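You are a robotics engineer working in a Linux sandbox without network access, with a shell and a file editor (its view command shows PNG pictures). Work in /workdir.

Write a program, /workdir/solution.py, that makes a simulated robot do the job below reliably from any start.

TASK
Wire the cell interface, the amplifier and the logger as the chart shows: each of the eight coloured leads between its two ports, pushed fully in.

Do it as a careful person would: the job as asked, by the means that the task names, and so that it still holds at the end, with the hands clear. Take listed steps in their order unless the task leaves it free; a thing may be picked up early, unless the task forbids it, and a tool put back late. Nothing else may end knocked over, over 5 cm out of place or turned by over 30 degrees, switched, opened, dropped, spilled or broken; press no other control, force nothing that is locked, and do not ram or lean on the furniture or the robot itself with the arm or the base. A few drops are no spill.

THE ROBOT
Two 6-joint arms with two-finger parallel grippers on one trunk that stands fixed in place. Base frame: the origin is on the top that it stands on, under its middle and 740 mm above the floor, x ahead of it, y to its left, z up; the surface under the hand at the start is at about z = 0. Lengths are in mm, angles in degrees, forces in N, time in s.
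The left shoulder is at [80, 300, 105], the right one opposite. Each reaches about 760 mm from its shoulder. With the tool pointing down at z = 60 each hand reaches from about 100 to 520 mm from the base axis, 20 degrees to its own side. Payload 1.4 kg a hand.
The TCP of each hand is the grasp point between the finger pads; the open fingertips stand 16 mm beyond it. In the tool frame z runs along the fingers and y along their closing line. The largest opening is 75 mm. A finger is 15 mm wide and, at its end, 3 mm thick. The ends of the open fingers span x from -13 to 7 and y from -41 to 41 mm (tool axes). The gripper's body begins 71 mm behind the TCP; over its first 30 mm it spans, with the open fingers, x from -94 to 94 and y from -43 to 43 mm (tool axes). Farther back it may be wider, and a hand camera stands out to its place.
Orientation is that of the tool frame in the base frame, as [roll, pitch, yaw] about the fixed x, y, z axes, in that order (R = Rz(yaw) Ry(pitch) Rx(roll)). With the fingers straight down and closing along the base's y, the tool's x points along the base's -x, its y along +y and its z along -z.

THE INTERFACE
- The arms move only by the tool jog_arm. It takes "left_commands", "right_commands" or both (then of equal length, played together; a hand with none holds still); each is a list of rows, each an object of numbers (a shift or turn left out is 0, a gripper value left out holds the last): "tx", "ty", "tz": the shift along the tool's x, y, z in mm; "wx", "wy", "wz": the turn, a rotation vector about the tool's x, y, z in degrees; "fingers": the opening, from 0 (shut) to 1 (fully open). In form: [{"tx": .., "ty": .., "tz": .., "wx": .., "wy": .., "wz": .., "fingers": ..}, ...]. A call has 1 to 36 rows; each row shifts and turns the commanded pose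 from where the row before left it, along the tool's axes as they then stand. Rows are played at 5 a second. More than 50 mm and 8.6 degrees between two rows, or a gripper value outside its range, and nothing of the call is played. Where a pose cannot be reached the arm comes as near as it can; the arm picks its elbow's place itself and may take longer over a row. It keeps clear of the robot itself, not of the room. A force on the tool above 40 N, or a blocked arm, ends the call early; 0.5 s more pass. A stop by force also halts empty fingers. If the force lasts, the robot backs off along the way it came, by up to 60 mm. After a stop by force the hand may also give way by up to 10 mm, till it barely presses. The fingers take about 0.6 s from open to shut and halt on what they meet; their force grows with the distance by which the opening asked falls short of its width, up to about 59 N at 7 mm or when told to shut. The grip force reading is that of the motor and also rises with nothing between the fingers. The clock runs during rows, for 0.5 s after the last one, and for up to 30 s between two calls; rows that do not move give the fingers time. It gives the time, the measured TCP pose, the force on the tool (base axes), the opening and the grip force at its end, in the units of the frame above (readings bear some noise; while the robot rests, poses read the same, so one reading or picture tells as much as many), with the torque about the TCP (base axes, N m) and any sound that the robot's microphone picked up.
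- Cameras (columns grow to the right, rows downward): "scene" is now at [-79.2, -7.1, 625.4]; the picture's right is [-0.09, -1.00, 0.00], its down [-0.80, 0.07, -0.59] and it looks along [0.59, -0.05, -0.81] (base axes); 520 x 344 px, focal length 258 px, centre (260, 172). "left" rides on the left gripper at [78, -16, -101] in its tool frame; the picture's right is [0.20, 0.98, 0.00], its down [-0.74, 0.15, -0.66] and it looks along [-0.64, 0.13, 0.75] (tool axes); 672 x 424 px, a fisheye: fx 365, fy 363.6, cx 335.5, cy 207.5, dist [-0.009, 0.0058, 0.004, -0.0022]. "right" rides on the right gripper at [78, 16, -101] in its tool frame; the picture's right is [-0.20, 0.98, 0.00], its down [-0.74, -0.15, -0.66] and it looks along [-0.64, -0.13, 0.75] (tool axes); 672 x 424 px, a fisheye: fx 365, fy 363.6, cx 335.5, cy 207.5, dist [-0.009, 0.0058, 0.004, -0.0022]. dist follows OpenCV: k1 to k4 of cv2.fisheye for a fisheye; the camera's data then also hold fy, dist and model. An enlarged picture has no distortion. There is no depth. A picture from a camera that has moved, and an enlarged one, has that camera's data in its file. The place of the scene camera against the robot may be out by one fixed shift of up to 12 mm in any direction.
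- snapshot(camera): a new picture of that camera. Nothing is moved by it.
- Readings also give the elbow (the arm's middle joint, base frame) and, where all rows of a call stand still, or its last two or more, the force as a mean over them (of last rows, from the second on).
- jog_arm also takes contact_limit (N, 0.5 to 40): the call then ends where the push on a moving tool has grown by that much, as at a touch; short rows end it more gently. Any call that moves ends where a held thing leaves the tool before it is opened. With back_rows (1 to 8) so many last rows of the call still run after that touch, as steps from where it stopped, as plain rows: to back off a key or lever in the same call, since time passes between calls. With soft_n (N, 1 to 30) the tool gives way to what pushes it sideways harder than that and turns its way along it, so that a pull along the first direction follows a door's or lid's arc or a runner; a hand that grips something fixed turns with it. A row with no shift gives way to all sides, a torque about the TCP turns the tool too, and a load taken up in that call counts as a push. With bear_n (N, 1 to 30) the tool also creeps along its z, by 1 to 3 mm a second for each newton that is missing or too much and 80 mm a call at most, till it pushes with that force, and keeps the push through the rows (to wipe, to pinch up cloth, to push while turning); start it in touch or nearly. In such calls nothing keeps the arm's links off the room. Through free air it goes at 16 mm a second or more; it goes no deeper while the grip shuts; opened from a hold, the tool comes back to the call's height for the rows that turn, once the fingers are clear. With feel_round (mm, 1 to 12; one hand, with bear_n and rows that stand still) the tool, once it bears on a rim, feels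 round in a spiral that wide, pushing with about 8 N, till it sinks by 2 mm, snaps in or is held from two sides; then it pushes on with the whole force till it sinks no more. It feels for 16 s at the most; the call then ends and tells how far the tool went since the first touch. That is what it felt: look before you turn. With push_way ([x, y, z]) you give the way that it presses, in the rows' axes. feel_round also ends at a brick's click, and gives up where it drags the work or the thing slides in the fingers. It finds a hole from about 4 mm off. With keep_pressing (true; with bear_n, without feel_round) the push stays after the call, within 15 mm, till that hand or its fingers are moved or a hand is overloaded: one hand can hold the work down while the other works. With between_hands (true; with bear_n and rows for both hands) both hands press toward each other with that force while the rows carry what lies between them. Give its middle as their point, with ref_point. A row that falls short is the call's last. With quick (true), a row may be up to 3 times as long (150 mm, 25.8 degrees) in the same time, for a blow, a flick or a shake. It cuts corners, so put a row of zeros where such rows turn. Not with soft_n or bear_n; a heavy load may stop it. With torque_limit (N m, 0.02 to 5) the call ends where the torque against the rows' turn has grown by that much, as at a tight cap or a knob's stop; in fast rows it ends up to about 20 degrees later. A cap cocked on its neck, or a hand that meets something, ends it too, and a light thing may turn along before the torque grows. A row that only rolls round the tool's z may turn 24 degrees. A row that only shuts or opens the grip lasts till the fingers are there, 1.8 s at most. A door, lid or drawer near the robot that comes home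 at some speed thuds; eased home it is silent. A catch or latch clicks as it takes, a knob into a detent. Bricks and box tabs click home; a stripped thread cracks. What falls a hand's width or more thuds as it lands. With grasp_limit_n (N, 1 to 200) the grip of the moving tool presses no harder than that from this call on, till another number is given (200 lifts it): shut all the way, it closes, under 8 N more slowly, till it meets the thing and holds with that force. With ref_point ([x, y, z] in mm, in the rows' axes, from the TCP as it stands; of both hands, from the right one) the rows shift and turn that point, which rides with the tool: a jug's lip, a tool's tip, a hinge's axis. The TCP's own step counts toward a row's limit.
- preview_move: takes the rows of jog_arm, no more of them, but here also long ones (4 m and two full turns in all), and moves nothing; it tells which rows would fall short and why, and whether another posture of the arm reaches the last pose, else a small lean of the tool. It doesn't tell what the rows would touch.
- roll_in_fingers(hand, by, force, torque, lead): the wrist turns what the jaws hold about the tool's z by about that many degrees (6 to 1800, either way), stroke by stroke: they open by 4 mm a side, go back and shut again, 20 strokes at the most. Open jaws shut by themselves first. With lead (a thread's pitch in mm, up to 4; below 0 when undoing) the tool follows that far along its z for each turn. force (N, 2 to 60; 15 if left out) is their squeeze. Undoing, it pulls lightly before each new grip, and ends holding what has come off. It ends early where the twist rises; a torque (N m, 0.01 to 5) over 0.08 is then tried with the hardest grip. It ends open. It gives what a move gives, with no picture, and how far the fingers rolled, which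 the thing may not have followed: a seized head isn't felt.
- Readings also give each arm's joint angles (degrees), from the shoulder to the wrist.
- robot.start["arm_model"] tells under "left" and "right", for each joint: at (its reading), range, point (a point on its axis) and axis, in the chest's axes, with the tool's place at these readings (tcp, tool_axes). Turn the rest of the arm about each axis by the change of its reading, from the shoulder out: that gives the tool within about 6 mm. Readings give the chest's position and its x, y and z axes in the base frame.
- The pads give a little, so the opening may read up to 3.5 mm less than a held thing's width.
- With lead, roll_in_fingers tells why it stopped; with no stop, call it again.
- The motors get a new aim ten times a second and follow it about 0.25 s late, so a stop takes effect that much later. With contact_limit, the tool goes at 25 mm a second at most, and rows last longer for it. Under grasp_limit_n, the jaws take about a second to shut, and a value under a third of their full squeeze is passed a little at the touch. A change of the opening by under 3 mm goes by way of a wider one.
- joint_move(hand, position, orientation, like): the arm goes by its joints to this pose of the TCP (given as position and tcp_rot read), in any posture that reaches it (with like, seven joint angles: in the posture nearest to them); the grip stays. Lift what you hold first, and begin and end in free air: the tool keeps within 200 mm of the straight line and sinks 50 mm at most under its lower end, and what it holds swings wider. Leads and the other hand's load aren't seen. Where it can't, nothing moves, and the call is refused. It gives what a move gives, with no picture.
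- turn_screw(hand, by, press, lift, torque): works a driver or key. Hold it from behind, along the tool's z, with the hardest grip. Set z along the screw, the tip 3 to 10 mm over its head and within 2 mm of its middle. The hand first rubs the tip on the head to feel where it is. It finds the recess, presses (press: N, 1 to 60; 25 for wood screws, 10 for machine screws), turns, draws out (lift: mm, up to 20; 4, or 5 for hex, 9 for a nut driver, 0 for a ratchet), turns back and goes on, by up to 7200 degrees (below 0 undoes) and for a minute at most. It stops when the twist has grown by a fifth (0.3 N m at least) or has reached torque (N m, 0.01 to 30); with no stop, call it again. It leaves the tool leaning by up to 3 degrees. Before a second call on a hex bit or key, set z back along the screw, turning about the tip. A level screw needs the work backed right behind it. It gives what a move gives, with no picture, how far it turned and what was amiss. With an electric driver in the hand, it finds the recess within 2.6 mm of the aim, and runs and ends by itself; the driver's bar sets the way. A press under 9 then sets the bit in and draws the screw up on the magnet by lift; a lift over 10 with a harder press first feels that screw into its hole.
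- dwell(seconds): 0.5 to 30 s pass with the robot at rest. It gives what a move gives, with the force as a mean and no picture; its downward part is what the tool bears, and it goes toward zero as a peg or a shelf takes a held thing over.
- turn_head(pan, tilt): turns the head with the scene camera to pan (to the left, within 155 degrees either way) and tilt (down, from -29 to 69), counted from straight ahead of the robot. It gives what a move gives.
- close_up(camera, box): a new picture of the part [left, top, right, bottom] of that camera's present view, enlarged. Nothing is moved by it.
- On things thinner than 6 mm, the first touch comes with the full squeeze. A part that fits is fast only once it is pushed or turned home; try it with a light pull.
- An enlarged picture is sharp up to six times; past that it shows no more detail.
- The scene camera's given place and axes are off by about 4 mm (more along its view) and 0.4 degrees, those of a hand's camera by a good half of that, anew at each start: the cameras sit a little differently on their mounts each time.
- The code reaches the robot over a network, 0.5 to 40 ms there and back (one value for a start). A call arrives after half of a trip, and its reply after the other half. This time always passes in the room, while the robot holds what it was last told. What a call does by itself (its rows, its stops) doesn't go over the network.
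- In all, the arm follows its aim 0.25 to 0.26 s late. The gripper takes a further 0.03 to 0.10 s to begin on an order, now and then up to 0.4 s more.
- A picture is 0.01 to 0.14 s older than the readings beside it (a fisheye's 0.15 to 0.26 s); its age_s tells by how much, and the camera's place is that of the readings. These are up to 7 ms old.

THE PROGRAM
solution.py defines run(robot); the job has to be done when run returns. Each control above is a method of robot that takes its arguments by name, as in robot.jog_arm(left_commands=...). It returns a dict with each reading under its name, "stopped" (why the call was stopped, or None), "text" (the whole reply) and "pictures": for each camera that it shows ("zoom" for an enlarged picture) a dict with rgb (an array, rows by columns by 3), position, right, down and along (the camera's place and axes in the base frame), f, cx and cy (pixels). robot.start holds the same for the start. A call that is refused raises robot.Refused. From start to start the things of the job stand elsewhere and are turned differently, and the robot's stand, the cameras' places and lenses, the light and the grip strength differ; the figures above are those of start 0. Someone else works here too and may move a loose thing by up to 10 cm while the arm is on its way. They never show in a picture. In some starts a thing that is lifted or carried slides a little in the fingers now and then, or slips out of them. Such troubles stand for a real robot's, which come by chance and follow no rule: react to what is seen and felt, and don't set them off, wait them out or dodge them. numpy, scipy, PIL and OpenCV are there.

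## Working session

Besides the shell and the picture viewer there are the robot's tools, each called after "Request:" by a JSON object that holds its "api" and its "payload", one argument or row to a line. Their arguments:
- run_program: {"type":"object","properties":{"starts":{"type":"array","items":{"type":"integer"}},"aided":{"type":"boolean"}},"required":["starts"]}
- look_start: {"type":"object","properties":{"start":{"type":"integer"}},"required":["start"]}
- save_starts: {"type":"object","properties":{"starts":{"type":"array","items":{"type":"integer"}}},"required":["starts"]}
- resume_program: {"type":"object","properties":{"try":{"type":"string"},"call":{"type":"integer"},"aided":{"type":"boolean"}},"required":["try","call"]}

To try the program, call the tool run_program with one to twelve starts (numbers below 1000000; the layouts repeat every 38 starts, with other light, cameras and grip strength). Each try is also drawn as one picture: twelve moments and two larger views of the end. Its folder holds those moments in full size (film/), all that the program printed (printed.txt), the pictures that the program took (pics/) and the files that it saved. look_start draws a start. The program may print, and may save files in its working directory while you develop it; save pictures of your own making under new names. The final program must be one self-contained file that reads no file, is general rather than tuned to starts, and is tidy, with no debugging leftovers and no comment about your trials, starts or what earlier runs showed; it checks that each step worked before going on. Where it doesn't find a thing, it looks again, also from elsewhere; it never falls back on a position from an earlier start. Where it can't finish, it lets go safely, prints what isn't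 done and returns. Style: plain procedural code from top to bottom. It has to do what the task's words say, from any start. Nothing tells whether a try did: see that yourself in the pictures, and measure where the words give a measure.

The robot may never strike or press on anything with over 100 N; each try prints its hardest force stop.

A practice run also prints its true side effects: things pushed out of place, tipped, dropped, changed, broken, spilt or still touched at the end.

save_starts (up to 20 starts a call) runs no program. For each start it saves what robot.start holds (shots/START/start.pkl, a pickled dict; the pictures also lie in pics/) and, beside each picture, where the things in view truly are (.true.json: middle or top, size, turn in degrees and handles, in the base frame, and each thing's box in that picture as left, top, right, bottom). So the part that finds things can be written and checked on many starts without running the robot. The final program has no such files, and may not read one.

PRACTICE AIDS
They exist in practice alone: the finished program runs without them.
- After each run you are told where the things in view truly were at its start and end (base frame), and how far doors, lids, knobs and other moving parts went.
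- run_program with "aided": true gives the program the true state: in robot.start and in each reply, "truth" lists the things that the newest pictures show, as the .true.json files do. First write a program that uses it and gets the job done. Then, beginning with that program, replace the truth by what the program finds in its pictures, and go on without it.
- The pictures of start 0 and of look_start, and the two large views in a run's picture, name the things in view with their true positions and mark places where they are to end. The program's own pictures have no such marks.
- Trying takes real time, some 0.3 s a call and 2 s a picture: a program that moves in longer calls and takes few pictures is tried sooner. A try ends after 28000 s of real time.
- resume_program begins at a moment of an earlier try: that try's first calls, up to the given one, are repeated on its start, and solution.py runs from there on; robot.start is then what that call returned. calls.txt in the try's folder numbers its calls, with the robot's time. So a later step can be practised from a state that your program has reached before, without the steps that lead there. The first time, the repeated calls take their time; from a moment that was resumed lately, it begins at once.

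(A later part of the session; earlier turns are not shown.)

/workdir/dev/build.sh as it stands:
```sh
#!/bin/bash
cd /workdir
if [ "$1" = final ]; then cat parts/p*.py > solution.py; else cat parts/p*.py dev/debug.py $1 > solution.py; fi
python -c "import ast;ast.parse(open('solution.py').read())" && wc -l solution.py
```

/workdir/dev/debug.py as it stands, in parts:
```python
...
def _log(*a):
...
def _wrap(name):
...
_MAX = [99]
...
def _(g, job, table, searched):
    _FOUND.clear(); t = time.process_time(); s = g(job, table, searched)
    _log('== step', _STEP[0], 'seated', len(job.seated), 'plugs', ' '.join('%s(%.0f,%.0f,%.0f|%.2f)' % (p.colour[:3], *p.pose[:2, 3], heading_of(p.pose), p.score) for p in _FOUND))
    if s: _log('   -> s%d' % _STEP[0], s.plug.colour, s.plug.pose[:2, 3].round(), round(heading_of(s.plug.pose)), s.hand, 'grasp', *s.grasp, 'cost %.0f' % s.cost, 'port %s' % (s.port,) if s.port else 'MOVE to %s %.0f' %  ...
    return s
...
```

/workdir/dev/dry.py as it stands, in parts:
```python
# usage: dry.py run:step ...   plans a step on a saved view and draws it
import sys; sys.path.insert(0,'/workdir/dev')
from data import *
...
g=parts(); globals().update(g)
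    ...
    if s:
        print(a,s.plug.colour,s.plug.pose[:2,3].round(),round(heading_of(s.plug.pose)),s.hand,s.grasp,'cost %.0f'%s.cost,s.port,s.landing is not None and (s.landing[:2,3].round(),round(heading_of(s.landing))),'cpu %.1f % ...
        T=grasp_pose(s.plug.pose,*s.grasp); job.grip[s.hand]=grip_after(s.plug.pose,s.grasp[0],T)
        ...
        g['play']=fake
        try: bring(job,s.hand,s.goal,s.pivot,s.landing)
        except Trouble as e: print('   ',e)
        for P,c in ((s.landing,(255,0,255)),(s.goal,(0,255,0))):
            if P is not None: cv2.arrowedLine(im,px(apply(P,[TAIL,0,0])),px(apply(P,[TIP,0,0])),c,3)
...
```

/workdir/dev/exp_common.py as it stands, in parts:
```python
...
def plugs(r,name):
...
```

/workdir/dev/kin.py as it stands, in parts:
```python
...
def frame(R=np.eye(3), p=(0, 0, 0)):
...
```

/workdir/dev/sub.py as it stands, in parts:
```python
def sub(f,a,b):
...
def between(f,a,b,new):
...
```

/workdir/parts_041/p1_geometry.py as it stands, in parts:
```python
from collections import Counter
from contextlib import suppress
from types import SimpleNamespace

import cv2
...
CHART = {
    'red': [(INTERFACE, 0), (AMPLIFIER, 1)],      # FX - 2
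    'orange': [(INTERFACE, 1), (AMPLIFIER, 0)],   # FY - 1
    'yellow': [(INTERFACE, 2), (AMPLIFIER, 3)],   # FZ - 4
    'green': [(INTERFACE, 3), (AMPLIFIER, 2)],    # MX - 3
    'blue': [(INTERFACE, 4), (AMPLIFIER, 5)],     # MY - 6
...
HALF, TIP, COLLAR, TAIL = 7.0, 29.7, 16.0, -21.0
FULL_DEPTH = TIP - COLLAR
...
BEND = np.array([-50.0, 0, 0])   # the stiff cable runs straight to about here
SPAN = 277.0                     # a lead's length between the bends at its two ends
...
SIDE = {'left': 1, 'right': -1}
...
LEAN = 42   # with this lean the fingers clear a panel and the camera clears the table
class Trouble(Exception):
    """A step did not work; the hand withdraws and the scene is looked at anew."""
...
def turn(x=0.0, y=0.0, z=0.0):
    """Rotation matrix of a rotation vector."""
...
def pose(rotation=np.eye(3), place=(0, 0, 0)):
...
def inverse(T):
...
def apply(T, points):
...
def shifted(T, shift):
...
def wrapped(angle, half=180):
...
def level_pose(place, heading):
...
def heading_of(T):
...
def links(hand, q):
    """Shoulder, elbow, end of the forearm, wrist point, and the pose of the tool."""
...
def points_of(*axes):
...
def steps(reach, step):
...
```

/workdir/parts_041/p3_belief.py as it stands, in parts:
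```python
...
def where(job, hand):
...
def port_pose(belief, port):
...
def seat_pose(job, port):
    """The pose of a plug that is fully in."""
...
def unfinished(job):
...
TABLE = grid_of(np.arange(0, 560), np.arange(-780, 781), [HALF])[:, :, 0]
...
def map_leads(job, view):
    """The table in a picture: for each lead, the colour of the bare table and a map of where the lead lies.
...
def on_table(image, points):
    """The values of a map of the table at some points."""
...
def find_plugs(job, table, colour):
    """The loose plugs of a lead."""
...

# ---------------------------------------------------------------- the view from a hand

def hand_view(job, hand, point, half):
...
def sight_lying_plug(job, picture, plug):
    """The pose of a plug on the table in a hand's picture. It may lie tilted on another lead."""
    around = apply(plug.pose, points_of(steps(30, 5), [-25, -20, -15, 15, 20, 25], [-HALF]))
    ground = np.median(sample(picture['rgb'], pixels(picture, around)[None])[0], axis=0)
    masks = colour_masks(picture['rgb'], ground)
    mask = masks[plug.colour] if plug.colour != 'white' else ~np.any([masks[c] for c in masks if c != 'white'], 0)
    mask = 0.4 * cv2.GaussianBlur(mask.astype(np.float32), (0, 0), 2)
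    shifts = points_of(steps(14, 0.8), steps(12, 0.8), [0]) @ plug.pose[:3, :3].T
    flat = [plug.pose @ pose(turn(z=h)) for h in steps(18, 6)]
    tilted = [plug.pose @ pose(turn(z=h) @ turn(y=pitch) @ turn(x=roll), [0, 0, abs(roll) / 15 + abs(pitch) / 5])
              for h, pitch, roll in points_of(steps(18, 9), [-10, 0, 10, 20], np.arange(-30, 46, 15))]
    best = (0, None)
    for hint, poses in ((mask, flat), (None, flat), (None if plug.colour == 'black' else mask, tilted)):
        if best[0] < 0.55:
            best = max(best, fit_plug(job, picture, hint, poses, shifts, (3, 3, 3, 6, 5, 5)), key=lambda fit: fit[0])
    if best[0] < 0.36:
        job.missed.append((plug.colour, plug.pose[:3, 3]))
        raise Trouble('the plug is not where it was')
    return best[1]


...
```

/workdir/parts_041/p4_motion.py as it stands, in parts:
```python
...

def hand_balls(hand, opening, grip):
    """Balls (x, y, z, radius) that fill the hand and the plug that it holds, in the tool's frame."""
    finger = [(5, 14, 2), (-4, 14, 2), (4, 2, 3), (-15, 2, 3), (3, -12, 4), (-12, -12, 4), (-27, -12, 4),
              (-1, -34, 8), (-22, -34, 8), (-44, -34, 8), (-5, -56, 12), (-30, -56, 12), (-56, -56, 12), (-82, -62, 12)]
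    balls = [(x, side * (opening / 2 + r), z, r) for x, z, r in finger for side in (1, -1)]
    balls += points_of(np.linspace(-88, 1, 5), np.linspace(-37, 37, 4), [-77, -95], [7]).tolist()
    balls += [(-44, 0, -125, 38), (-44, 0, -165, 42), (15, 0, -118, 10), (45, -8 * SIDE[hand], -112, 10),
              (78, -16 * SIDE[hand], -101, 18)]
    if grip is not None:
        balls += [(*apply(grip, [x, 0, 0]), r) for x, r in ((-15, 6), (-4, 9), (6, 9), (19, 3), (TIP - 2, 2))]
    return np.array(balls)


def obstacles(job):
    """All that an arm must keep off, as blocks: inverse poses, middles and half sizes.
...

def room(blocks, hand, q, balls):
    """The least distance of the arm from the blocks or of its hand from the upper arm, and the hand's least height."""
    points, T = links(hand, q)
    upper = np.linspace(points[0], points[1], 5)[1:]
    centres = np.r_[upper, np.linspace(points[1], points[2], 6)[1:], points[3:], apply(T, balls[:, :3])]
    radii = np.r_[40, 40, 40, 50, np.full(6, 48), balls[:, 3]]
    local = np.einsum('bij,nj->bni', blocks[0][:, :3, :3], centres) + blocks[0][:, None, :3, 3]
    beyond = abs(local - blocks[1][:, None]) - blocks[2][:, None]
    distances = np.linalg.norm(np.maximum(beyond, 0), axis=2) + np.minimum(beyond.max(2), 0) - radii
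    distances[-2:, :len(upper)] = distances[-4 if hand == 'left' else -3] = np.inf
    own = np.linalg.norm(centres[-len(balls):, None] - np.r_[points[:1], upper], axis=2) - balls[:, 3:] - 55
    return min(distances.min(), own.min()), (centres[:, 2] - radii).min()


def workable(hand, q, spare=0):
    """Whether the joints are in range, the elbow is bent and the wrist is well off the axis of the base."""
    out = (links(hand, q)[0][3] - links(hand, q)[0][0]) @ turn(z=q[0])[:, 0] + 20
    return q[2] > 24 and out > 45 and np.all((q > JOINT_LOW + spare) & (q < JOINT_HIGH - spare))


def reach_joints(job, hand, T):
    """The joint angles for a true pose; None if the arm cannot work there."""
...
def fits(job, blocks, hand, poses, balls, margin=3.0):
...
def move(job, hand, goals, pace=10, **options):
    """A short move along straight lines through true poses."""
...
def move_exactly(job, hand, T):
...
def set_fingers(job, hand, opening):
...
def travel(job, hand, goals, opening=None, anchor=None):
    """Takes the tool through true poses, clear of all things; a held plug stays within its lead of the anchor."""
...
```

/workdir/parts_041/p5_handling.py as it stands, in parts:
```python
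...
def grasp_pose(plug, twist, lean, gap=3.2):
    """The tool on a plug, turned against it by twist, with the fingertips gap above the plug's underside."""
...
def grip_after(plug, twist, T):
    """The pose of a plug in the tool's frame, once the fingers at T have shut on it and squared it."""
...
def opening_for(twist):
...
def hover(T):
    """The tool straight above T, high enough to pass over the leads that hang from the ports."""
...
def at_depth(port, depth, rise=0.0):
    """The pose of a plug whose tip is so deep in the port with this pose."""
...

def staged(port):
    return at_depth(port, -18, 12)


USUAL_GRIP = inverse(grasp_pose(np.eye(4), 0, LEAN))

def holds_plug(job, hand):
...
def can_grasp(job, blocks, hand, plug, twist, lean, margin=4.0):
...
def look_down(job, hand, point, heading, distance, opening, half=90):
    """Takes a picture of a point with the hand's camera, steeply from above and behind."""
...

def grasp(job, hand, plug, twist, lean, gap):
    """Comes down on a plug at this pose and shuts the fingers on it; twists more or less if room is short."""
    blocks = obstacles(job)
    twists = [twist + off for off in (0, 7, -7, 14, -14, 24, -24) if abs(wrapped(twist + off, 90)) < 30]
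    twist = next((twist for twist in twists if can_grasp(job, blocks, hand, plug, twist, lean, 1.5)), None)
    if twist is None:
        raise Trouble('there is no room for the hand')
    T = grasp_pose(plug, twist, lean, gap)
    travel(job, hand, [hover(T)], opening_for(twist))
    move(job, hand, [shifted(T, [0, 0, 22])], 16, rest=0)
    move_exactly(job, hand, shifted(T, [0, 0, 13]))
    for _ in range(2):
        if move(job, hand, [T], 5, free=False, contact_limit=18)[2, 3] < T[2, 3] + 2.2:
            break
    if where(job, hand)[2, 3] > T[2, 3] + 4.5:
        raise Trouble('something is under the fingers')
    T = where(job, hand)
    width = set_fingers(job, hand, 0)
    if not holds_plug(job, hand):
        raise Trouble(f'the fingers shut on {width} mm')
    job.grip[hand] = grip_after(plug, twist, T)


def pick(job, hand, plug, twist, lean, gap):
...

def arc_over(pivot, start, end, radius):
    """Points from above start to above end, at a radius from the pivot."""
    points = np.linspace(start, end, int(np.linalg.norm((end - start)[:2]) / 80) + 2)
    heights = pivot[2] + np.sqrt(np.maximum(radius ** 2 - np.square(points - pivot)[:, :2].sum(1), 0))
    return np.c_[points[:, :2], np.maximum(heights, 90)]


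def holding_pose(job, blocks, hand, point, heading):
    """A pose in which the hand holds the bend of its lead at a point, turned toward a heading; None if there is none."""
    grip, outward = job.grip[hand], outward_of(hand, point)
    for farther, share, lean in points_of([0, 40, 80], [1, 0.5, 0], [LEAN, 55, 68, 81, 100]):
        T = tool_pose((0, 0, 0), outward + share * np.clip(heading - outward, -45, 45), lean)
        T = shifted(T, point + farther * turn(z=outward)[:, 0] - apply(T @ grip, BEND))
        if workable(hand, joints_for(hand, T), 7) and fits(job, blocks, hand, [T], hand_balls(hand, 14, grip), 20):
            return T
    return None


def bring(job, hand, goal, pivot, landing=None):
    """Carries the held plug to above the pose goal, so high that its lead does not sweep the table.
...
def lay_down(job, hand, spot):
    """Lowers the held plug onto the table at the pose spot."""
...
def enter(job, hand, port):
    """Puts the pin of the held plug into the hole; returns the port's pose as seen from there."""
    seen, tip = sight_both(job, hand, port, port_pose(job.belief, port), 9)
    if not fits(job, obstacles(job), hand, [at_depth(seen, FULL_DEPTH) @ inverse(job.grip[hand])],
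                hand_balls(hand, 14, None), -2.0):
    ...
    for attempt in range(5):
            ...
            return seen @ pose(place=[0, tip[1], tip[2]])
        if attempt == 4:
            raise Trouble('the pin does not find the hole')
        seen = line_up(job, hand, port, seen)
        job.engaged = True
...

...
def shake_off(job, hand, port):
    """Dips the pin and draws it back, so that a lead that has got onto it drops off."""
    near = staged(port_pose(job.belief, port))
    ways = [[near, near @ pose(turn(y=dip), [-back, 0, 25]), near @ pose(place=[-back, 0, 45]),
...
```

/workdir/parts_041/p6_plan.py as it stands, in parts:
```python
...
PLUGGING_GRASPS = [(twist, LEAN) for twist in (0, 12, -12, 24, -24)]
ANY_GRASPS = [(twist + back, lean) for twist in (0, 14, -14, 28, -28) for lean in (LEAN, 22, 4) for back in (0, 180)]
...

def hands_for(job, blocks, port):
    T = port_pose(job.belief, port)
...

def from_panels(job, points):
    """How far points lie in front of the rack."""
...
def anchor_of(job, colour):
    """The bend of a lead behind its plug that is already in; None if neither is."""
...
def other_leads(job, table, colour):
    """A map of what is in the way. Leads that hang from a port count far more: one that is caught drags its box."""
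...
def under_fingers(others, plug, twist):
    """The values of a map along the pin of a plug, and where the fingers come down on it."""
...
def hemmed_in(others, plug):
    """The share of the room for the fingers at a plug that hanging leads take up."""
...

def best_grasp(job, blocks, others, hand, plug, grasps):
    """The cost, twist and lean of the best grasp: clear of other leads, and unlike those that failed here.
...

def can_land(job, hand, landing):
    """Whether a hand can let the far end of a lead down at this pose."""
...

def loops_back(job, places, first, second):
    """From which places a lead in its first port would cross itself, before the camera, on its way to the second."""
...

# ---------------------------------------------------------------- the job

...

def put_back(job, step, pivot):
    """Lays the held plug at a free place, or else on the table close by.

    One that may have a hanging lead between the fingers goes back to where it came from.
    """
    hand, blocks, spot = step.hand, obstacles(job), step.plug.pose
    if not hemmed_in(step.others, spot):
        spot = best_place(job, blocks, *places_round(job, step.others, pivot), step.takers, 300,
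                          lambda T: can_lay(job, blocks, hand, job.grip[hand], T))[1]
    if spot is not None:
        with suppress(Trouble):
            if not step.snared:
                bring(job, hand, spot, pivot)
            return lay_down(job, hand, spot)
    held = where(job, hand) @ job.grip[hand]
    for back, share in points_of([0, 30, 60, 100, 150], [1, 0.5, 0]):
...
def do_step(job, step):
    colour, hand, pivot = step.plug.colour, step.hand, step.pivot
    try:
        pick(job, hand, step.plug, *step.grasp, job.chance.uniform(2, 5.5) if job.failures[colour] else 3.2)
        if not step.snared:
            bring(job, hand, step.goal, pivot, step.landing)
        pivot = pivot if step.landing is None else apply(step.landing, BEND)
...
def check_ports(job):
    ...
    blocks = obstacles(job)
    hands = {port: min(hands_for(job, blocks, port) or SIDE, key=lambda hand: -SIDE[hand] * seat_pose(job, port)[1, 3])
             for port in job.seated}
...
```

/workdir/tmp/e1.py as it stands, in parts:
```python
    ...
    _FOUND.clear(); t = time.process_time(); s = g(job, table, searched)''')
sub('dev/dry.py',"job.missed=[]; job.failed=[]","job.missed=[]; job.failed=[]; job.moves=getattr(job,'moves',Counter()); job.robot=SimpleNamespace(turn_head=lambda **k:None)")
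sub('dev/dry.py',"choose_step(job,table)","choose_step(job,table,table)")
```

```bash
cd /workdir && cat dev/sub.py && cat > tmp/edit1.py <<'E'
import sys; sys.path.insert(0,'/workdir/dev')
from sub import *
sub(1,"from contextlib import suppress\n","from contextlib import suppress\nfrom itertools import product\n")

sub(3,'''    best = (0, None)
    for hint, poses in ((mask, flat), (None, flat), (None if plug.colour == 'black' else mask, tilted)):
        if best[0] < 0.55:
''','''    toward = picture['pose'][:3, 3] - plug.pose[:3, 3]
    nearer, best = [shifted(T, 12 * toward / np.linalg.norm(toward)) for T in flat], (0, None)
    for hint, poses, enough in ((mask, flat, 1), (mask, nearer, 0.65), (None, flat, 0.55),
                                (None if plug.colour == 'black' else mask, tilted, 0.55)):
        if best[0] < enough:
''')
sub(3,'''# ---------------------------------------------------------------- the view from a hand
''','''def cable_at(lead, near):
    """The pose of a lead's bare cable close to the pose near, and headed about alike; None if there is none."""
    points, middle = TABLE[lead > 0], near[:3, 3]
    for _ in range(3):
        piece = points[np.linalg.norm(points - middle, axis=1) < 14]
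        if len(piece) < 40:
            return None
        middle = piece.mean(0)
    (across, along), axes = np.linalg.eigh(np.cov(piece[:, :2].T))
    off = wrapped(np.degrees(np.arctan2(axes[1, 1], axes[0, 1])) - heading_of(near), 90)
    return level_pose(middle, heading_of(near) + off) if across < 7 and along > 40 else None


# ---------------------------------------------------------------- the view from a hand
''')

between(4,'def hand_balls','    if grip is not None','''def hand_balls(hand, opening, grip):
    """Balls (x, y, z, radius) that fill the hand and the plug that it holds, in the tool's frame.

    The first is the camera's housing.
    """
    finger = [(5, 14, 2), (-4, 14, 2), (4, 2, 3), (-15, 2, 3), (3, -12, 4), (-12, -12, 4), (-27, -12, 4), (-1, -34, 8),
              (-22, -34, 8), (-44, -34, 8), (-5, -56, 12), (-30, -56, 12), (-56, -56, 12), (-82, -62, 12)]
    balls = [(85, -17 * SIDE[hand], -110, 28), (78, -16 * SIDE[hand], -101, 18), (45, -8 * SIDE[hand], -112, 10),
             (15, 0, -118, 10), (-44, 0, -125, 38), (-44, 0, -165, 42)]
    balls += [(x, side * (opening / 2 + r), z, r) for x, z, r in finger for side in (1, -1)]
    balls += points_of(np.linspace(-88, 1, 5), np.linspace(-37, 37, 4), [-77, -95], [7]).tolist()
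''')
between(4,'def room','def workable','''def room(blocks, hand, q, balls):
    """The least distance of the arm from the blocks or of its hand from the upper arm, and the hand's least height.

    The robot keeps the camera's housing off itself.
    """
    points, T = links(hand, q)
    upper, held = np.linspace(points[0], points[1], 5), apply(T, balls[:, :3])
    centres = np.r_[upper[1:], held, np.linspace(points[1], points[2], 6)[1:], points[3:]]
    radii = np.r_[40, 40, 40, 50, balls[:, 3], np.full(6, 48)]
    local = np.einsum('bij,nj->bni', blocks[0][:, :3, :3], centres) + blocks[0][:, None, :3, 3]
    beyond = abs(local - blocks[1][:, None]) - blocks[2][:, None]
    distances = np.linalg.norm(np.maximum(beyond, 0), axis=2) + np.minimum(beyond.max(2), 0) - radii
    distances[-2:, :5] = distances[-4 if hand == 'left' else -3] = np.inf
    own = np.linalg.norm(held[1:, None] - upper, axis=2) - balls[1:, 3:] - 55
    return min(distances.min(), own.min()), (centres[:, 2] - radii).min()


''')

sub(5,'''def staged(port):
    return at_depth(port, -18, 12)


''','')
between(5,'def grasp(job','def arc_over','''def come_down(job, hand, plug, twist, lean, gap):
    """Sets the open fingers round a plug at this pose, twisted more or less if room is short.

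    Returns the twist, and by how much the fingers have stopped too high.
    """
    blocks = obstacles(job)
    twists = [twist + off for off in (0, 7, -7, 14, -14, 24, -24) if abs(wrapped(twist + off, 90)) < 30]
    twist = next((twist for twist in twists if can_grasp(job, blocks, hand, plug, twist, lean, 1.5)), None)
    if twist is None:
        raise Trouble('there is no room for the hand')
    T = grasp_pose(plug, twist, lean, gap)
    travel(job, hand, [hover(T)], opening_for(twist))
    move(job, hand, [shifted(T, [0, 0, 22])], 16, rest=0)
    move_exactly(job, hand, shifted(T, [0, 0, 13]))
    if move(job, hand, [T], 5, free=False, contact_limit=18)[2, 3] > T[2, 3] + 2.2 and gap > 0:
        move(job, hand, [T], 5, free=False, contact_limit=18)
    return twist, where(job, hand)[2, 3] - T[2, 3]


def grasp(job, hand, plug, twist, lean, gap):
    """Takes hold of a plug at this pose."""
    twist, short = come_down(job, hand, plug, twist, lean, gap)
    if short > 4.5:
        raise Trouble('something is under the fingers')
    T = where(job, hand)
    width = set_fingers(job, hand, 0)
    if not holds_plug(job, hand):
        raise Trouble(f'the fingers shut on {width} mm')
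    job.grip[hand] = grip_after(plug, twist, T)


def pick_plug(job, hand, plug, twist, lean):
    picture = look_down(job, hand, plug.pose[:3, 3], heading_of(plug.pose) + twist, 170, opening_for(twist))
    gap = job.chance.uniform(2, 5.5) if job.failures[plug.colour] else 3.2
    grasp(job, hand, sight_lying_plug(job, picture, plug), twist, lean, gap)


def pick_cable(job, hand, cable, twist, lean):
    """Pinches a cable, with the fingertips on the table."""
    picture = look_down(job, hand, cable.pose[:3, 3], heading_of(cable.pose) + twist, 200, opening_for(twist), 130)
    seen = cable_at(map_leads(job, picture).leads[cable.colour], cable.pose)
    if seen is None:
        raise Trouble('the cable is not where it was')
    twist, _ = come_down(job, hand, seen, twist, lean, -3)
    width = set_fingers(job, hand, 1)
    if not 1.8 < width < 7:
        raise Trouble(f'the fingers shut on {width} mm')
    job.grip[hand] = grip_after(seen, twist, where(job, hand))


''')
sub(5,'''        if attempt == 4:
            raise Trouble('the pin does not find the hole')
''','''        if attempt == 4 or tip[0] > 9:
            raise Trouble('the pin does not find the hole')
''')
sub(5,"near = staged(port_pose(job.belief, port))","near = at_depth(port_pose(job.belief, port), -18, 12)")
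sub(5,'''    """A pose in which the hand holds the bend of its lead at a point, turned toward a heading; None if there is none."""''','''    """A pose in which the hand holds the bend of its lead at a point, turned toward a heading; or None."""''')

between(6,'def hands_for','def from_panels','''def stagings(job, blocks, port):
    """For each hand that can plug into a port, the pose before that port to which it brings the plug."""
    T, found = port_pose(job.belief, port), {}
    for hand, back in product(SIDE, (18, 12, 6)):
        outer, inner = (plug @ inverse(USUAL_GRIP) for plug in (at_depth(T, -back - 6, 12), at_depth(T, FULL_DEPTH + 12)))
        if reach_joints(job, hand, inner) is not None and fits(job, blocks, hand, [outer], hand_balls(hand, 24, None)):
            found.setdefault(hand, at_depth(T, -back, 12))
    return found


''')
between(6,'def best_grasp','def can_land','''def best_grasp(job, case, hand, plug, grasps):
    """The cost, twist and lean of the best grasp: clear of other leads, and unlike those that failed here.

    None if the hand has no room.
    """
    failed = [step.grasp for step in job.failed
              if step.hand == hand and np.linalg.norm(step.thing.pose[:3, 3] - plug[:3, 3]) < 20]
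    costs = []
    for twist, lean in grasps:
        likeness = sum(0.25 + np.exp(-np.hypot(wrapped(twist - old[0]), lean - old[1]) / 25) for old in failed)
        costs.append((700 * under_fingers(case.others, plug, twist).mean() + 160 * likeness
                      + 2 * abs(wrapped(twist, 90)) + 0.1 * abs(twist) + 0.3 * (LEAN - lean), twist, lean))
    return next((grasp for grasp in sorted(costs) if can_grasp(job, case.blocks, hand, plug, *grasp[1:])), None)


def unease(job, case, places, ahead=(0, 15)):
    """What it costs for a plug to lie at each of the places: other leads, the rack, the robot and the table's ends.

    ahead: how much farther on it may come to lie.
    """
    x, y, _ = middles = np.array([place[:3, 3] for place in places]).T
    crowd = np.mean([on_table(case.crowd, [apply(place, [far, 0, 0]) for place in places]) for far in ahead], axis=0)
    return (600 * crowd + 3 * np.maximum(0, 110 - from_panels(job, middles.T)) + 1.5 * np.maximum(0, 190 - x)
            + 2 * np.maximum(0, 190 - np.hypot(x - 60, abs(y) - 300)) + 2 * np.maximum(0, abs(y - job.wall - 600) - 440))


def place_round(pivot, way, distance):
    """The pose of the far plug of a lead that comes out of a port, bends at the pivot and runs off this way."""
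    return level_pose([*pivot[:2], HALF] + distance * turn(z=way)[:, 0], np.sign(way) * min(abs(way) - 35, 100))


def laying_places(job, case, pivot):
    """Where a hand may lay the far plug of a lead that comes from the pivot, and the costs."""
    sides, ways, distances = points_of([1, -1], np.arange(84, 156, 7), np.arange(165, 286, 30)).T
    places = [place_round(pivot, way, distance) for way, distance in zip(sides * ways, distances)]
    return places, unease(job, case, places) + np.maximum(0, 225 - distances)


def landing_places(job, case, first, second):
    """Where a lead that goes into its first port may let its far plug down, and the costs.

    The stiff lead sets the distance. On its way to the second port it should not cross itself before the camera.
    """
    pivot, on = apply(seat_pose(job, first), BEND), (seat_pose(job, second) - seat_pose(job, first))[1, 3]
    ways = points_of([1, -1], np.arange(84, 137, 4)).prod(1)
    places = [place_round(pivot, way, 183 + 0.8 * abs(way)) for way in ways]
    return places, unease(job, case, places, (-25, 0, 30)) + 250 * (ways * on < 0) * (abs(on) < 150)


def steps_to_go(job, blocks, plug, takers):
    """About how many steps it takes till one of the takers can take a plug at this pose for plugging."""
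    for count, (hands, grasps) in enumerate(((takers, PLUGGING_GRASPS), (takers, ANY_GRASPS), (SIDE, ANY_GRASPS))):
        if any(can_grasp(job, blocks, hand, plug, *grasp) for grasp in grasps for hand in hands):
            return count
    return 12


def best_place(job, blocks, places, costs, takers, step_cost, allowed):
    """The cost and the pose of the best allowed place, with step_cost for each further step that is to be expected."""
    costs, best = costs + job.chance.uniform(0, 5, len(places)), (np.inf, None)
    for index in costs.argsort():
        cost = costs[index] if costs[index] < best[0] and allowed(places[index]) else np.inf
        for off, ahead in ((0, 35), (-25, 10), (25, 10), (0, 0), (0, -25)):
            if cost < best[0]:
                likely = places[index] @ pose(turn(z=off), [ahead, off, 0])
                cost += step_cost / 5 * steps_to_go(job, blocks, likely, takers)
        if cost < best[0]:
            best = cost, places[index]
    return best


def can_lay(job, blocks, hand, grip, spot):
    T = spot @ inverse(grip)
    return fits(job, blocks, hand, [T, hover(T)], hand_balls(hand, 28, None), 10)


''')
between(6,'def loops_back','# ---------------------------------------------------------------- the job','''def new_step(cost, hand, thing, grasp, goal, pick=pick_plug, port=None, landing=None, low=False):
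    """A hand picks a thing and takes it to the pose goal: high or low over the table, and from there into a port."""
    return SimpleNamespace(cost=cost + grasp[0] + 800 * max(0, 1.65 - thing.score), hand=hand, thing=thing,
                           grasp=grasp[1:], goal=goal, pick=pick, port=port, landing=landing, low=low)


def snared(job, case, plug):
    """Whether a plug lies among hanging leads, so that one of them may get between the fingers."""
    return hemmed_in(case.others, plug.pose) > 0.2 and job.moves[case.colour] < 4


def plugging_steps(job, case):
    """The ways to take a plug straight to one of its ports."""
    for plug, port, hand in product(case.plugs, case.ports, SIDE):
        if hand not in case.ports[port] or snared(job, case, plug):
            continue
        grasp, cost, landing = best_grasp(job, case, hand, plug.pose, PLUGGING_GRASPS), 0, None
        if grasp is None:
            continue
        for second in set(case.ports) - {port}:
            cost, landing = best_place(job, case.blocks, *landing_places(job, case, port, second), case.ports[second],
                                       300, lambda T: can_land(job, hand, T))
        yield new_step(cost, hand, plug, grasp, case.ports[port][hand], port=port, landing=landing)


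def moving_steps(job, case):
    """The ways to take a plug up only to lay it, or the lead's other end, where it can be taken for plugging.

    A snared plug is only shifted a little.
    """
    other_end, moves = pose(turn(z=180), [-SPAN - 80, 0, 0]), job.moves[case.colour]
    for plug, hand in product(case.plugs, SIDE):
        grasp, low = best_grasp(job, case, hand, plug.pose, ANY_GRASPS), snared(job, case, plug)
        if grasp is None:
            continue
        grip, flown = grip_after(plug.pose, grasp[1], grasp_pose(plug.pose, *grasp[1:])), case.anchor is None and not low
        if low:
            places = [shifted(plug.pose, 40 * turn(z=way)[:, 0]) for way in range(0, 360, 30)]
            costs = unease(job, case, places) / 3
        elif flown:
            places = [level_pose([x, y, HALF], side * heading) for x, y, side, heading
                      in points_of([190, 230, 270], steps(400, 50), [1, -1], [90, 75])]
            costs = unease(job, case, places) + 0.5 * unease(job, case, [T @ other_end for T in places])
        else:
            places, costs = laying_places(job, case, case.anchor)

        def allowed(goal):
            return ((case.anchor is None or np.linalg.norm(apply(goal, BEND) - case.anchor) < SPAN - 15)
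                    and (not flown or can_land(job, hand, goal @ other_end))
                    and can_lay(job, case.blocks, hand, grip, goal))

        for end in [np.eye(4), other_end] if flown else [np.eye(4)]:
            cost, place = best_place(job, case.blocks, places, costs, case.takers, 50 if low else 500 * (1 + moves),
                                     lambda T: allowed(T @ end))
            if place is not None:
                yield new_step(cost + 100 * moves, hand, plug, grasp, place @ end, low=low,
                               landing=place @ end @ other_end if flown else None)


def drawing_steps(job, case):
    """The ways to draw the far plug of a begun lead nearer by its cable, for when no hand can take it."""
    if case.anchor is None or job.moves[case.colour] > 6:
        return
    points = TABLE[case.lead > 0]
    points = points[abs(np.linalg.norm(points - case.anchor, axis=1) - 260) < 110]
    distances = np.linalg.norm(points - case.anchor, axis=1)
    if not np.any(distances > 215):
        return
    far = points[distances.argmax()]
    for point, hand in product(points[distances.argsort()[::60]], SIDE):
        away = np.degrees(np.arctan2(*(far - point)[1::-1]))
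        cable = cable_at(case.lead, level_pose(point, away))
        grasp = None if cable is None else best_grasp(job, case, hand, cable, ANY_GRASPS)
        if grasp is None:
            continue
        grip = grip_after(cable, grasp[1], grasp_pose(cable, *grasp[1:]))
        places = [level_pose(far - 75 * turn(z=away + off)[:, 0], away) for off in steps(60, 20)]

        def allowed(place):
            goal = shifted(cable, place[:3, 3] - far)
            return (np.linalg.norm(goal[:3, 3] - case.anchor) < np.linalg.norm(cable[:3, 3] - case.anchor)
                    and can_lay(job, case.blocks, hand, grip, goal))

        cost, place = best_place(job, case.blocks, places, unease(job, case, places) / 3, case.takers, 20, allowed)
        if place is not None:
            yield new_step(cost + 100 * job.moves[case.colour] + np.linalg.norm(far - point), hand,
                           SimpleNamespace(colour=case.colour, pose=cable, score=2), grasp,
                           shifted(cable, place[:3, 3] - far), pick=pick_cable, low=True)


def far_end_of(case, plug):
    """About where the bend at the other end of a plug's lead is."""
    if case.anchor is not None:
        return case.anchor
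    if len(case.plugs) == 2 and case.plugs[1].score > 1.55:
        return apply(case.plugs[case.plugs[0] is plug].pose, BEND)
    ways = np.r_[TABLE[case.lead > 0], [apply(plug.pose, BEND)]] - plug.pose[:3, 3]
    distances = np.linalg.norm(ways, axis=1)
    farthest = np.argmax(distances * (distances < SPAN + 110))
    return plug.pose[:3, 3] + ways[farthest] * max(0.88, 220 / distances[farthest])


def case_of(job, table, searched, colour):
    """All that bears on the next step with a lead. Its takers are the hands that reach one of its empty ports."""
    blocks, others = obstacles(job), other_leads(job, table, colour)
    ports = {port: stagings(job, blocks, port) for port in CHART[colour] if port not in job.seated}
    return SimpleNamespace(colour=colour, lead=table.leads[colour], plugs=find_plugs(job, searched, colour),
                           anchor=anchor_of(job, colour), ports=ports, takers=sorted(set().union(*ports.values())),
                           blocks=blocks, others=others, crowd=cv2.GaussianBlur(others, (0, 0), 22))


def choose_step(job, table, searched):
    """The best step, with the plugs taken from the map searched; None if there is none.

    A begun lead comes first, then those nearest to the rack, where the finished ones will hang.
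    """
    turns, best = {}, SimpleNamespace(cost=np.inf)
    for colour in unfinished(job):
        ahead = np.average(TABLE[..., 0], weights=table.leads[colour] + 1e-9)
        turns[colour] = (4000 - 5 * ahead if anchor_of(job, colour) is None else 0) + 150 * job.failures[colour]
    for colour in sorted(turns, key=turns.get):
        if turns[colour] > best.cost:
            break
        case = case_of(job, table, searched, colour)
        for least, ways in ((0, plugging_steps), (200, moving_steps), (700, drawing_steps)):
            for step in ways(job, case) if turns[colour] + least < best.cost else ():
                step.cost += turns[colour] + least + job.chance.uniform(0, 1 + 60 * job.failures[colour])
                step.case, best = case, min(best, step, key=lambda step: step.cost)
    return best if best.cost < np.inf else None


''')
between(6,'def put_back','    held = where','''def put_back(job, step, pivot):
    """Lays the held plug at a free place, or else on the table close by.

    One that may have a hanging lead between the fingers goes back to where it came from.
    """
    hand, case, blocks, spot = step.hand, step.case, obstacles(job), step.thing.pose
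    if not hemmed_in(case.others, spot):
        spot = best_place(job, blocks, *laying_places(job, case, pivot), case.takers, 300,
                          lambda T: can_lay(job, blocks, hand, job.grip[hand], T))[1]
    if spot is not None:
        with suppress(Trouble):
            if not step.low:
                bring(job, hand, spot, pivot)
            return lay_down(job, hand, spot)
''')
sub(6,'''    colour, hand, pivot = step.plug.colour, step.hand, step.pivot
    try:
        pick(job, hand, step.plug, *step.grasp, job.chance.uniform(2, 5.5) if job.failures[colour] else 3.2)
        if not step.snared:
''','''    colour, hand, pivot = step.case.colour, step.hand, far_end_of(step.case, step.thing)
    try:
        step.pick(job, hand, step.thing, *step.grasp)
        if not step.low:
''')
sub(6,"min(hands_for(job, blocks, port) or SIDE,","min(stagings(job, blocks, port) or SIDE,")
s=open('dev/debug.py').read()
s=s.replace("s.plug.colour, s.plug.pose[:2, 3].round(), round(heading_of(s.plug.pose))","s.thing.colour, s.thing.pose[:2, 3].round(), round(heading_of(s.thing.pose))").replace("else 'MOVE to %s %.0f' % (s.goal","else ('DRAW' if s.pick is pick_cable else 'SHIFT' if s.low else 'MOVE') + ' to %s %.0f' % (s.goal")
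s+='''@_wrap('lay_down')
def _(g, job, hand, spot):
    _log('  lay down, width', job.reply[hand + '_gripper_width']); g(job, hand, spot)
'''
open('dev/debug.py','w').write(s)
s=open('dev/dry.py').read().replace('s.plug.','s.thing.').replace('s.pivot','far_end_of(s.case,s.thing)').replace("s.port,s.landing is","s.port,s.pick.__name__,s.low,s.goal[:2,3].round(),s.landing is").replace("try: bring(","try: s.low or bring(").replace("((s.landing,(255,0,255)),","((s.thing.pose,(255,255,0)),(s.landing,(255,0,255)),")
open('dev/dry.py','w').write(s)
E
python tmp/edit1.py && dev/build.sh && python dev/dry.py 041_start35:19 041_start56:22 041_start64:14 041_start30:20 041_start35:16 041_start56:21 041_start64:13 041_start35:2
```

```text
def sub(f,a,b):
    f='/workdir/parts/'+{'1':'p1_geometry','2':'p2_edges','3':'p3_belief','4':'p4_motion','5':'p5_handling','6':'p6_plan'}[str(f)]+'.py' if len(str(f))==1 else f
    s=open(f).read(); assert s.count(a)==1,(f,s.count(a),a); open(f,'w').write(s.replace(a,b))

def between(f,a,b,new):
    import glob
    f=glob.glob('/workdir/parts/p%s_*.py'%f)[0]; s=open(f).read(); i=s.index(a); j=s.index(b,i) if b else len(s); open(f,'w').write(s[:i]+new+s[j:])
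1904 solution.py
041_start35:19 orange [83.  9.] -162 left (0, 42) cost 770 None pick_cable True [158.  16.] False cpu 1.6 3.6
041_start56:22 yellow [ 177. -277.] -102 left (0, 42) cost 998 None pick_cable True [ 200. -206.] False cpu 1.4 12.0
041_start64:14 green [176. 231.] 120 right (0, 42) cost 764 None pick_cable True [249. 216.] False cpu 1.4 2.4
041_start30:20 white [ 248. -498.] -63 right (0, 42) cost 1 (2, 0) pick_plug False [ 297. -330.] False cpu 1.4 1.1
   rows 1 cpu 0.1 z 71
   rows 23 cpu 0.1 z 91 177 239 225 117
041_start35:16 orange [ 294. -354.] -87 right (12, 42) cost 2900 (1, 0) pick_plug False [353. 119.] (array([ 159., -107.]), -93) cpu 1.4 2.7
   rows 1 cpu 0.1 z 71
   rows 65 cpu 0.3 z 83 153 230 276 294 397 418 417 350 328 282 201 117
041_start56:21 yellow [140. 202.] 84 right (0, 42) cost 3428 (1, 3) pick_plug False [ 346. -187.] (array([170.,  47.]), 89) cpu 1.4 3.4
   rows 1 cpu 0.1 z 71
   rows 83 cpu 0.7 z 72 114 134 179 239 284 287 335 423 404 418 366 341 317 266 194 107
041_start64:13 green [ 166. -467.] -90 right (0, 42) cost 3216 (1, 2) pick_plug False [ 362. -155.] (array([223.,  93.]), 81) cpu 1.4 3.4
   rows 1 cpu 0.1 z 71
   rows 77 cpu 0.4 z 95 183 238 268 283 294 398 417 419 421 366 341 312 257 182 90
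041_start35:2 red [318.  92.] -93 left (0, 42) cost 2335 (0, 0) pick_plug False [331. 340.] (array([191.,  91.]), -81) cpu 1.4 4.8
   rows 1 cpu 0.1 z 71
   rows 79 cpu 0.3 z 93 188 254 287 334 416 413 417 417 400 345 334 304 265 187 111
```

View /workdir/tmp/a.jpg

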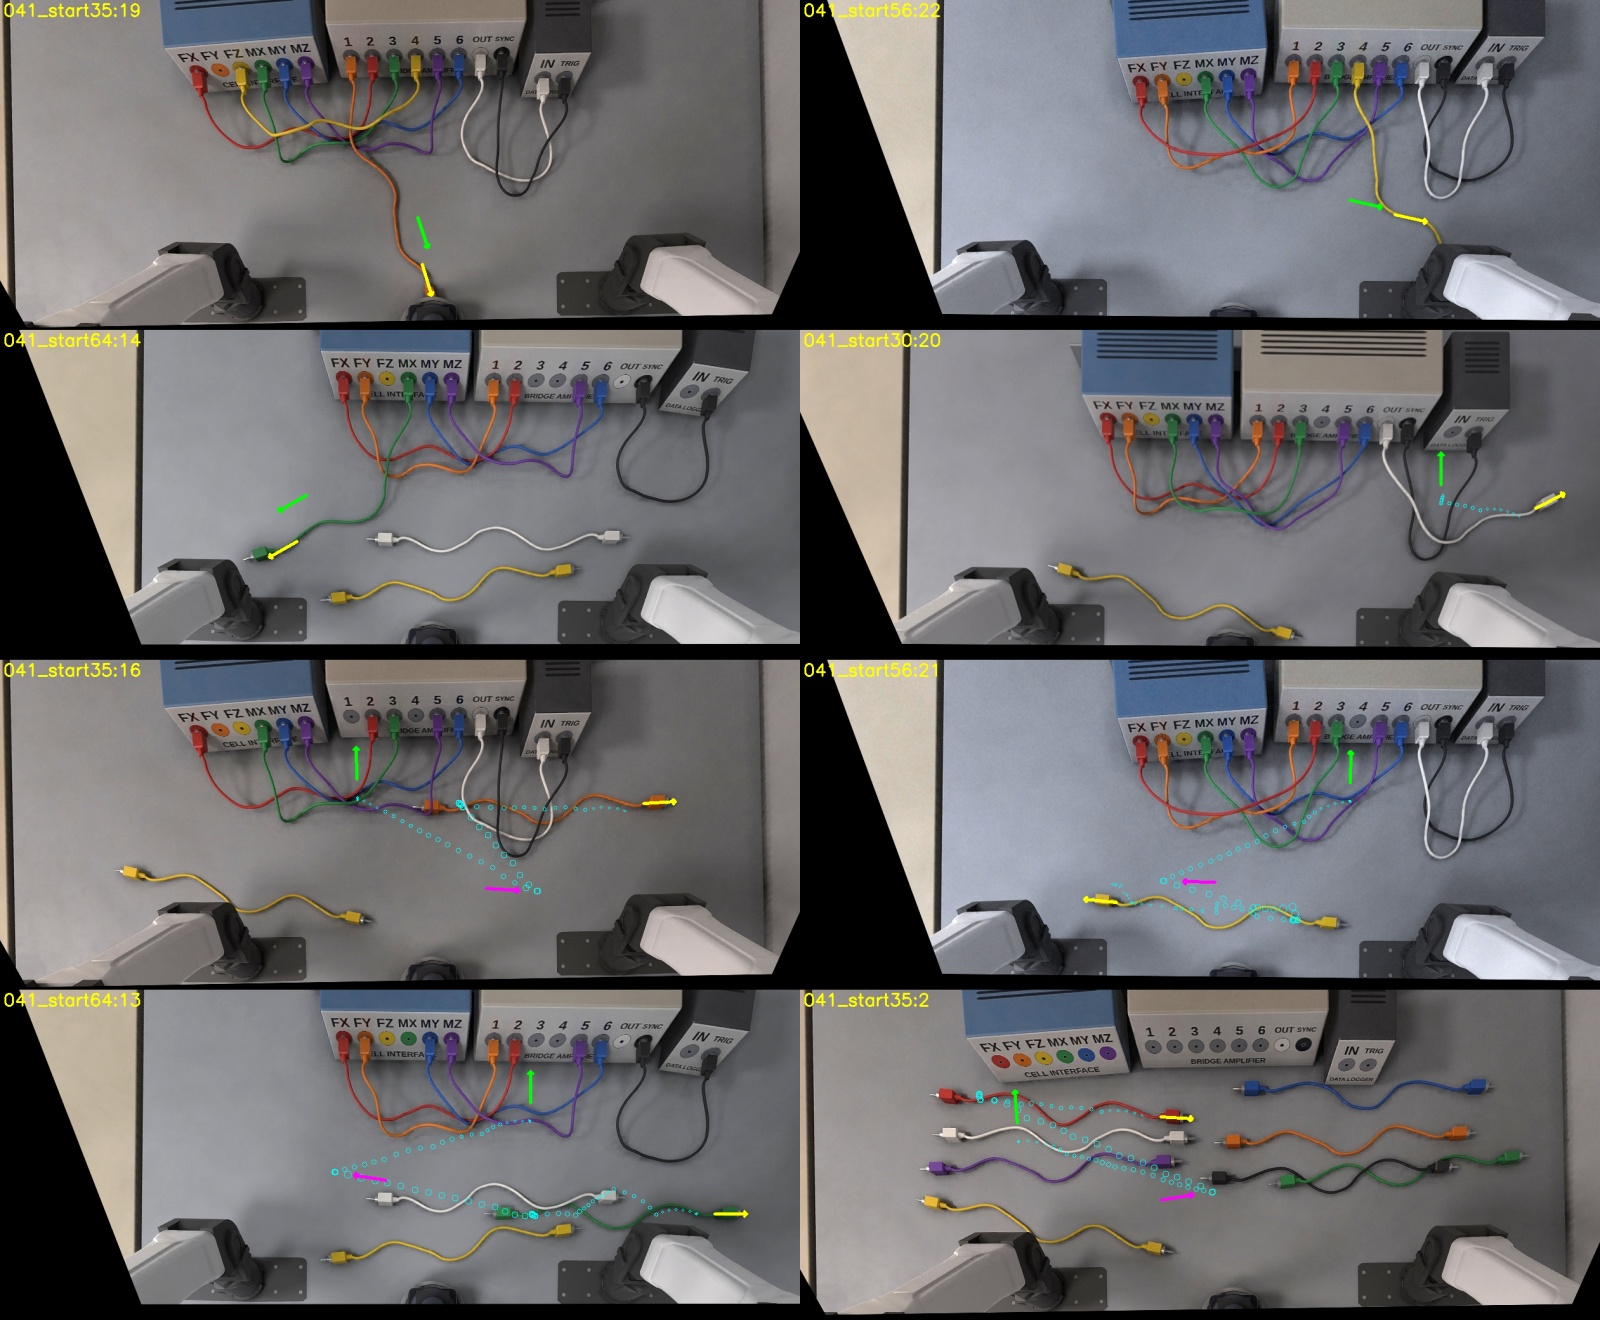

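```bash
cd /workdir && python - <<'E'
import sys; sys.path.insert(0,'/workdir/dev')
from sub import *
sub(5,"if not 1.8 < width < 7:","if not 1.8 < width < 15:")
E
cat > tmp/exp_draw.py <<'E'
_MAX[0] = 9
for _name in ('plugging_steps', 'moving_steps'):
    @_wrap(_name)
    def _(g, job, case):
        return () if case.anchor is not None and job.moves[case.colour] == 0 and job.failures[case.colour] < 2 else g(job, case)
E
dev/build.sh tmp/exp_draw.py
```

```text
1909 solution.py
```

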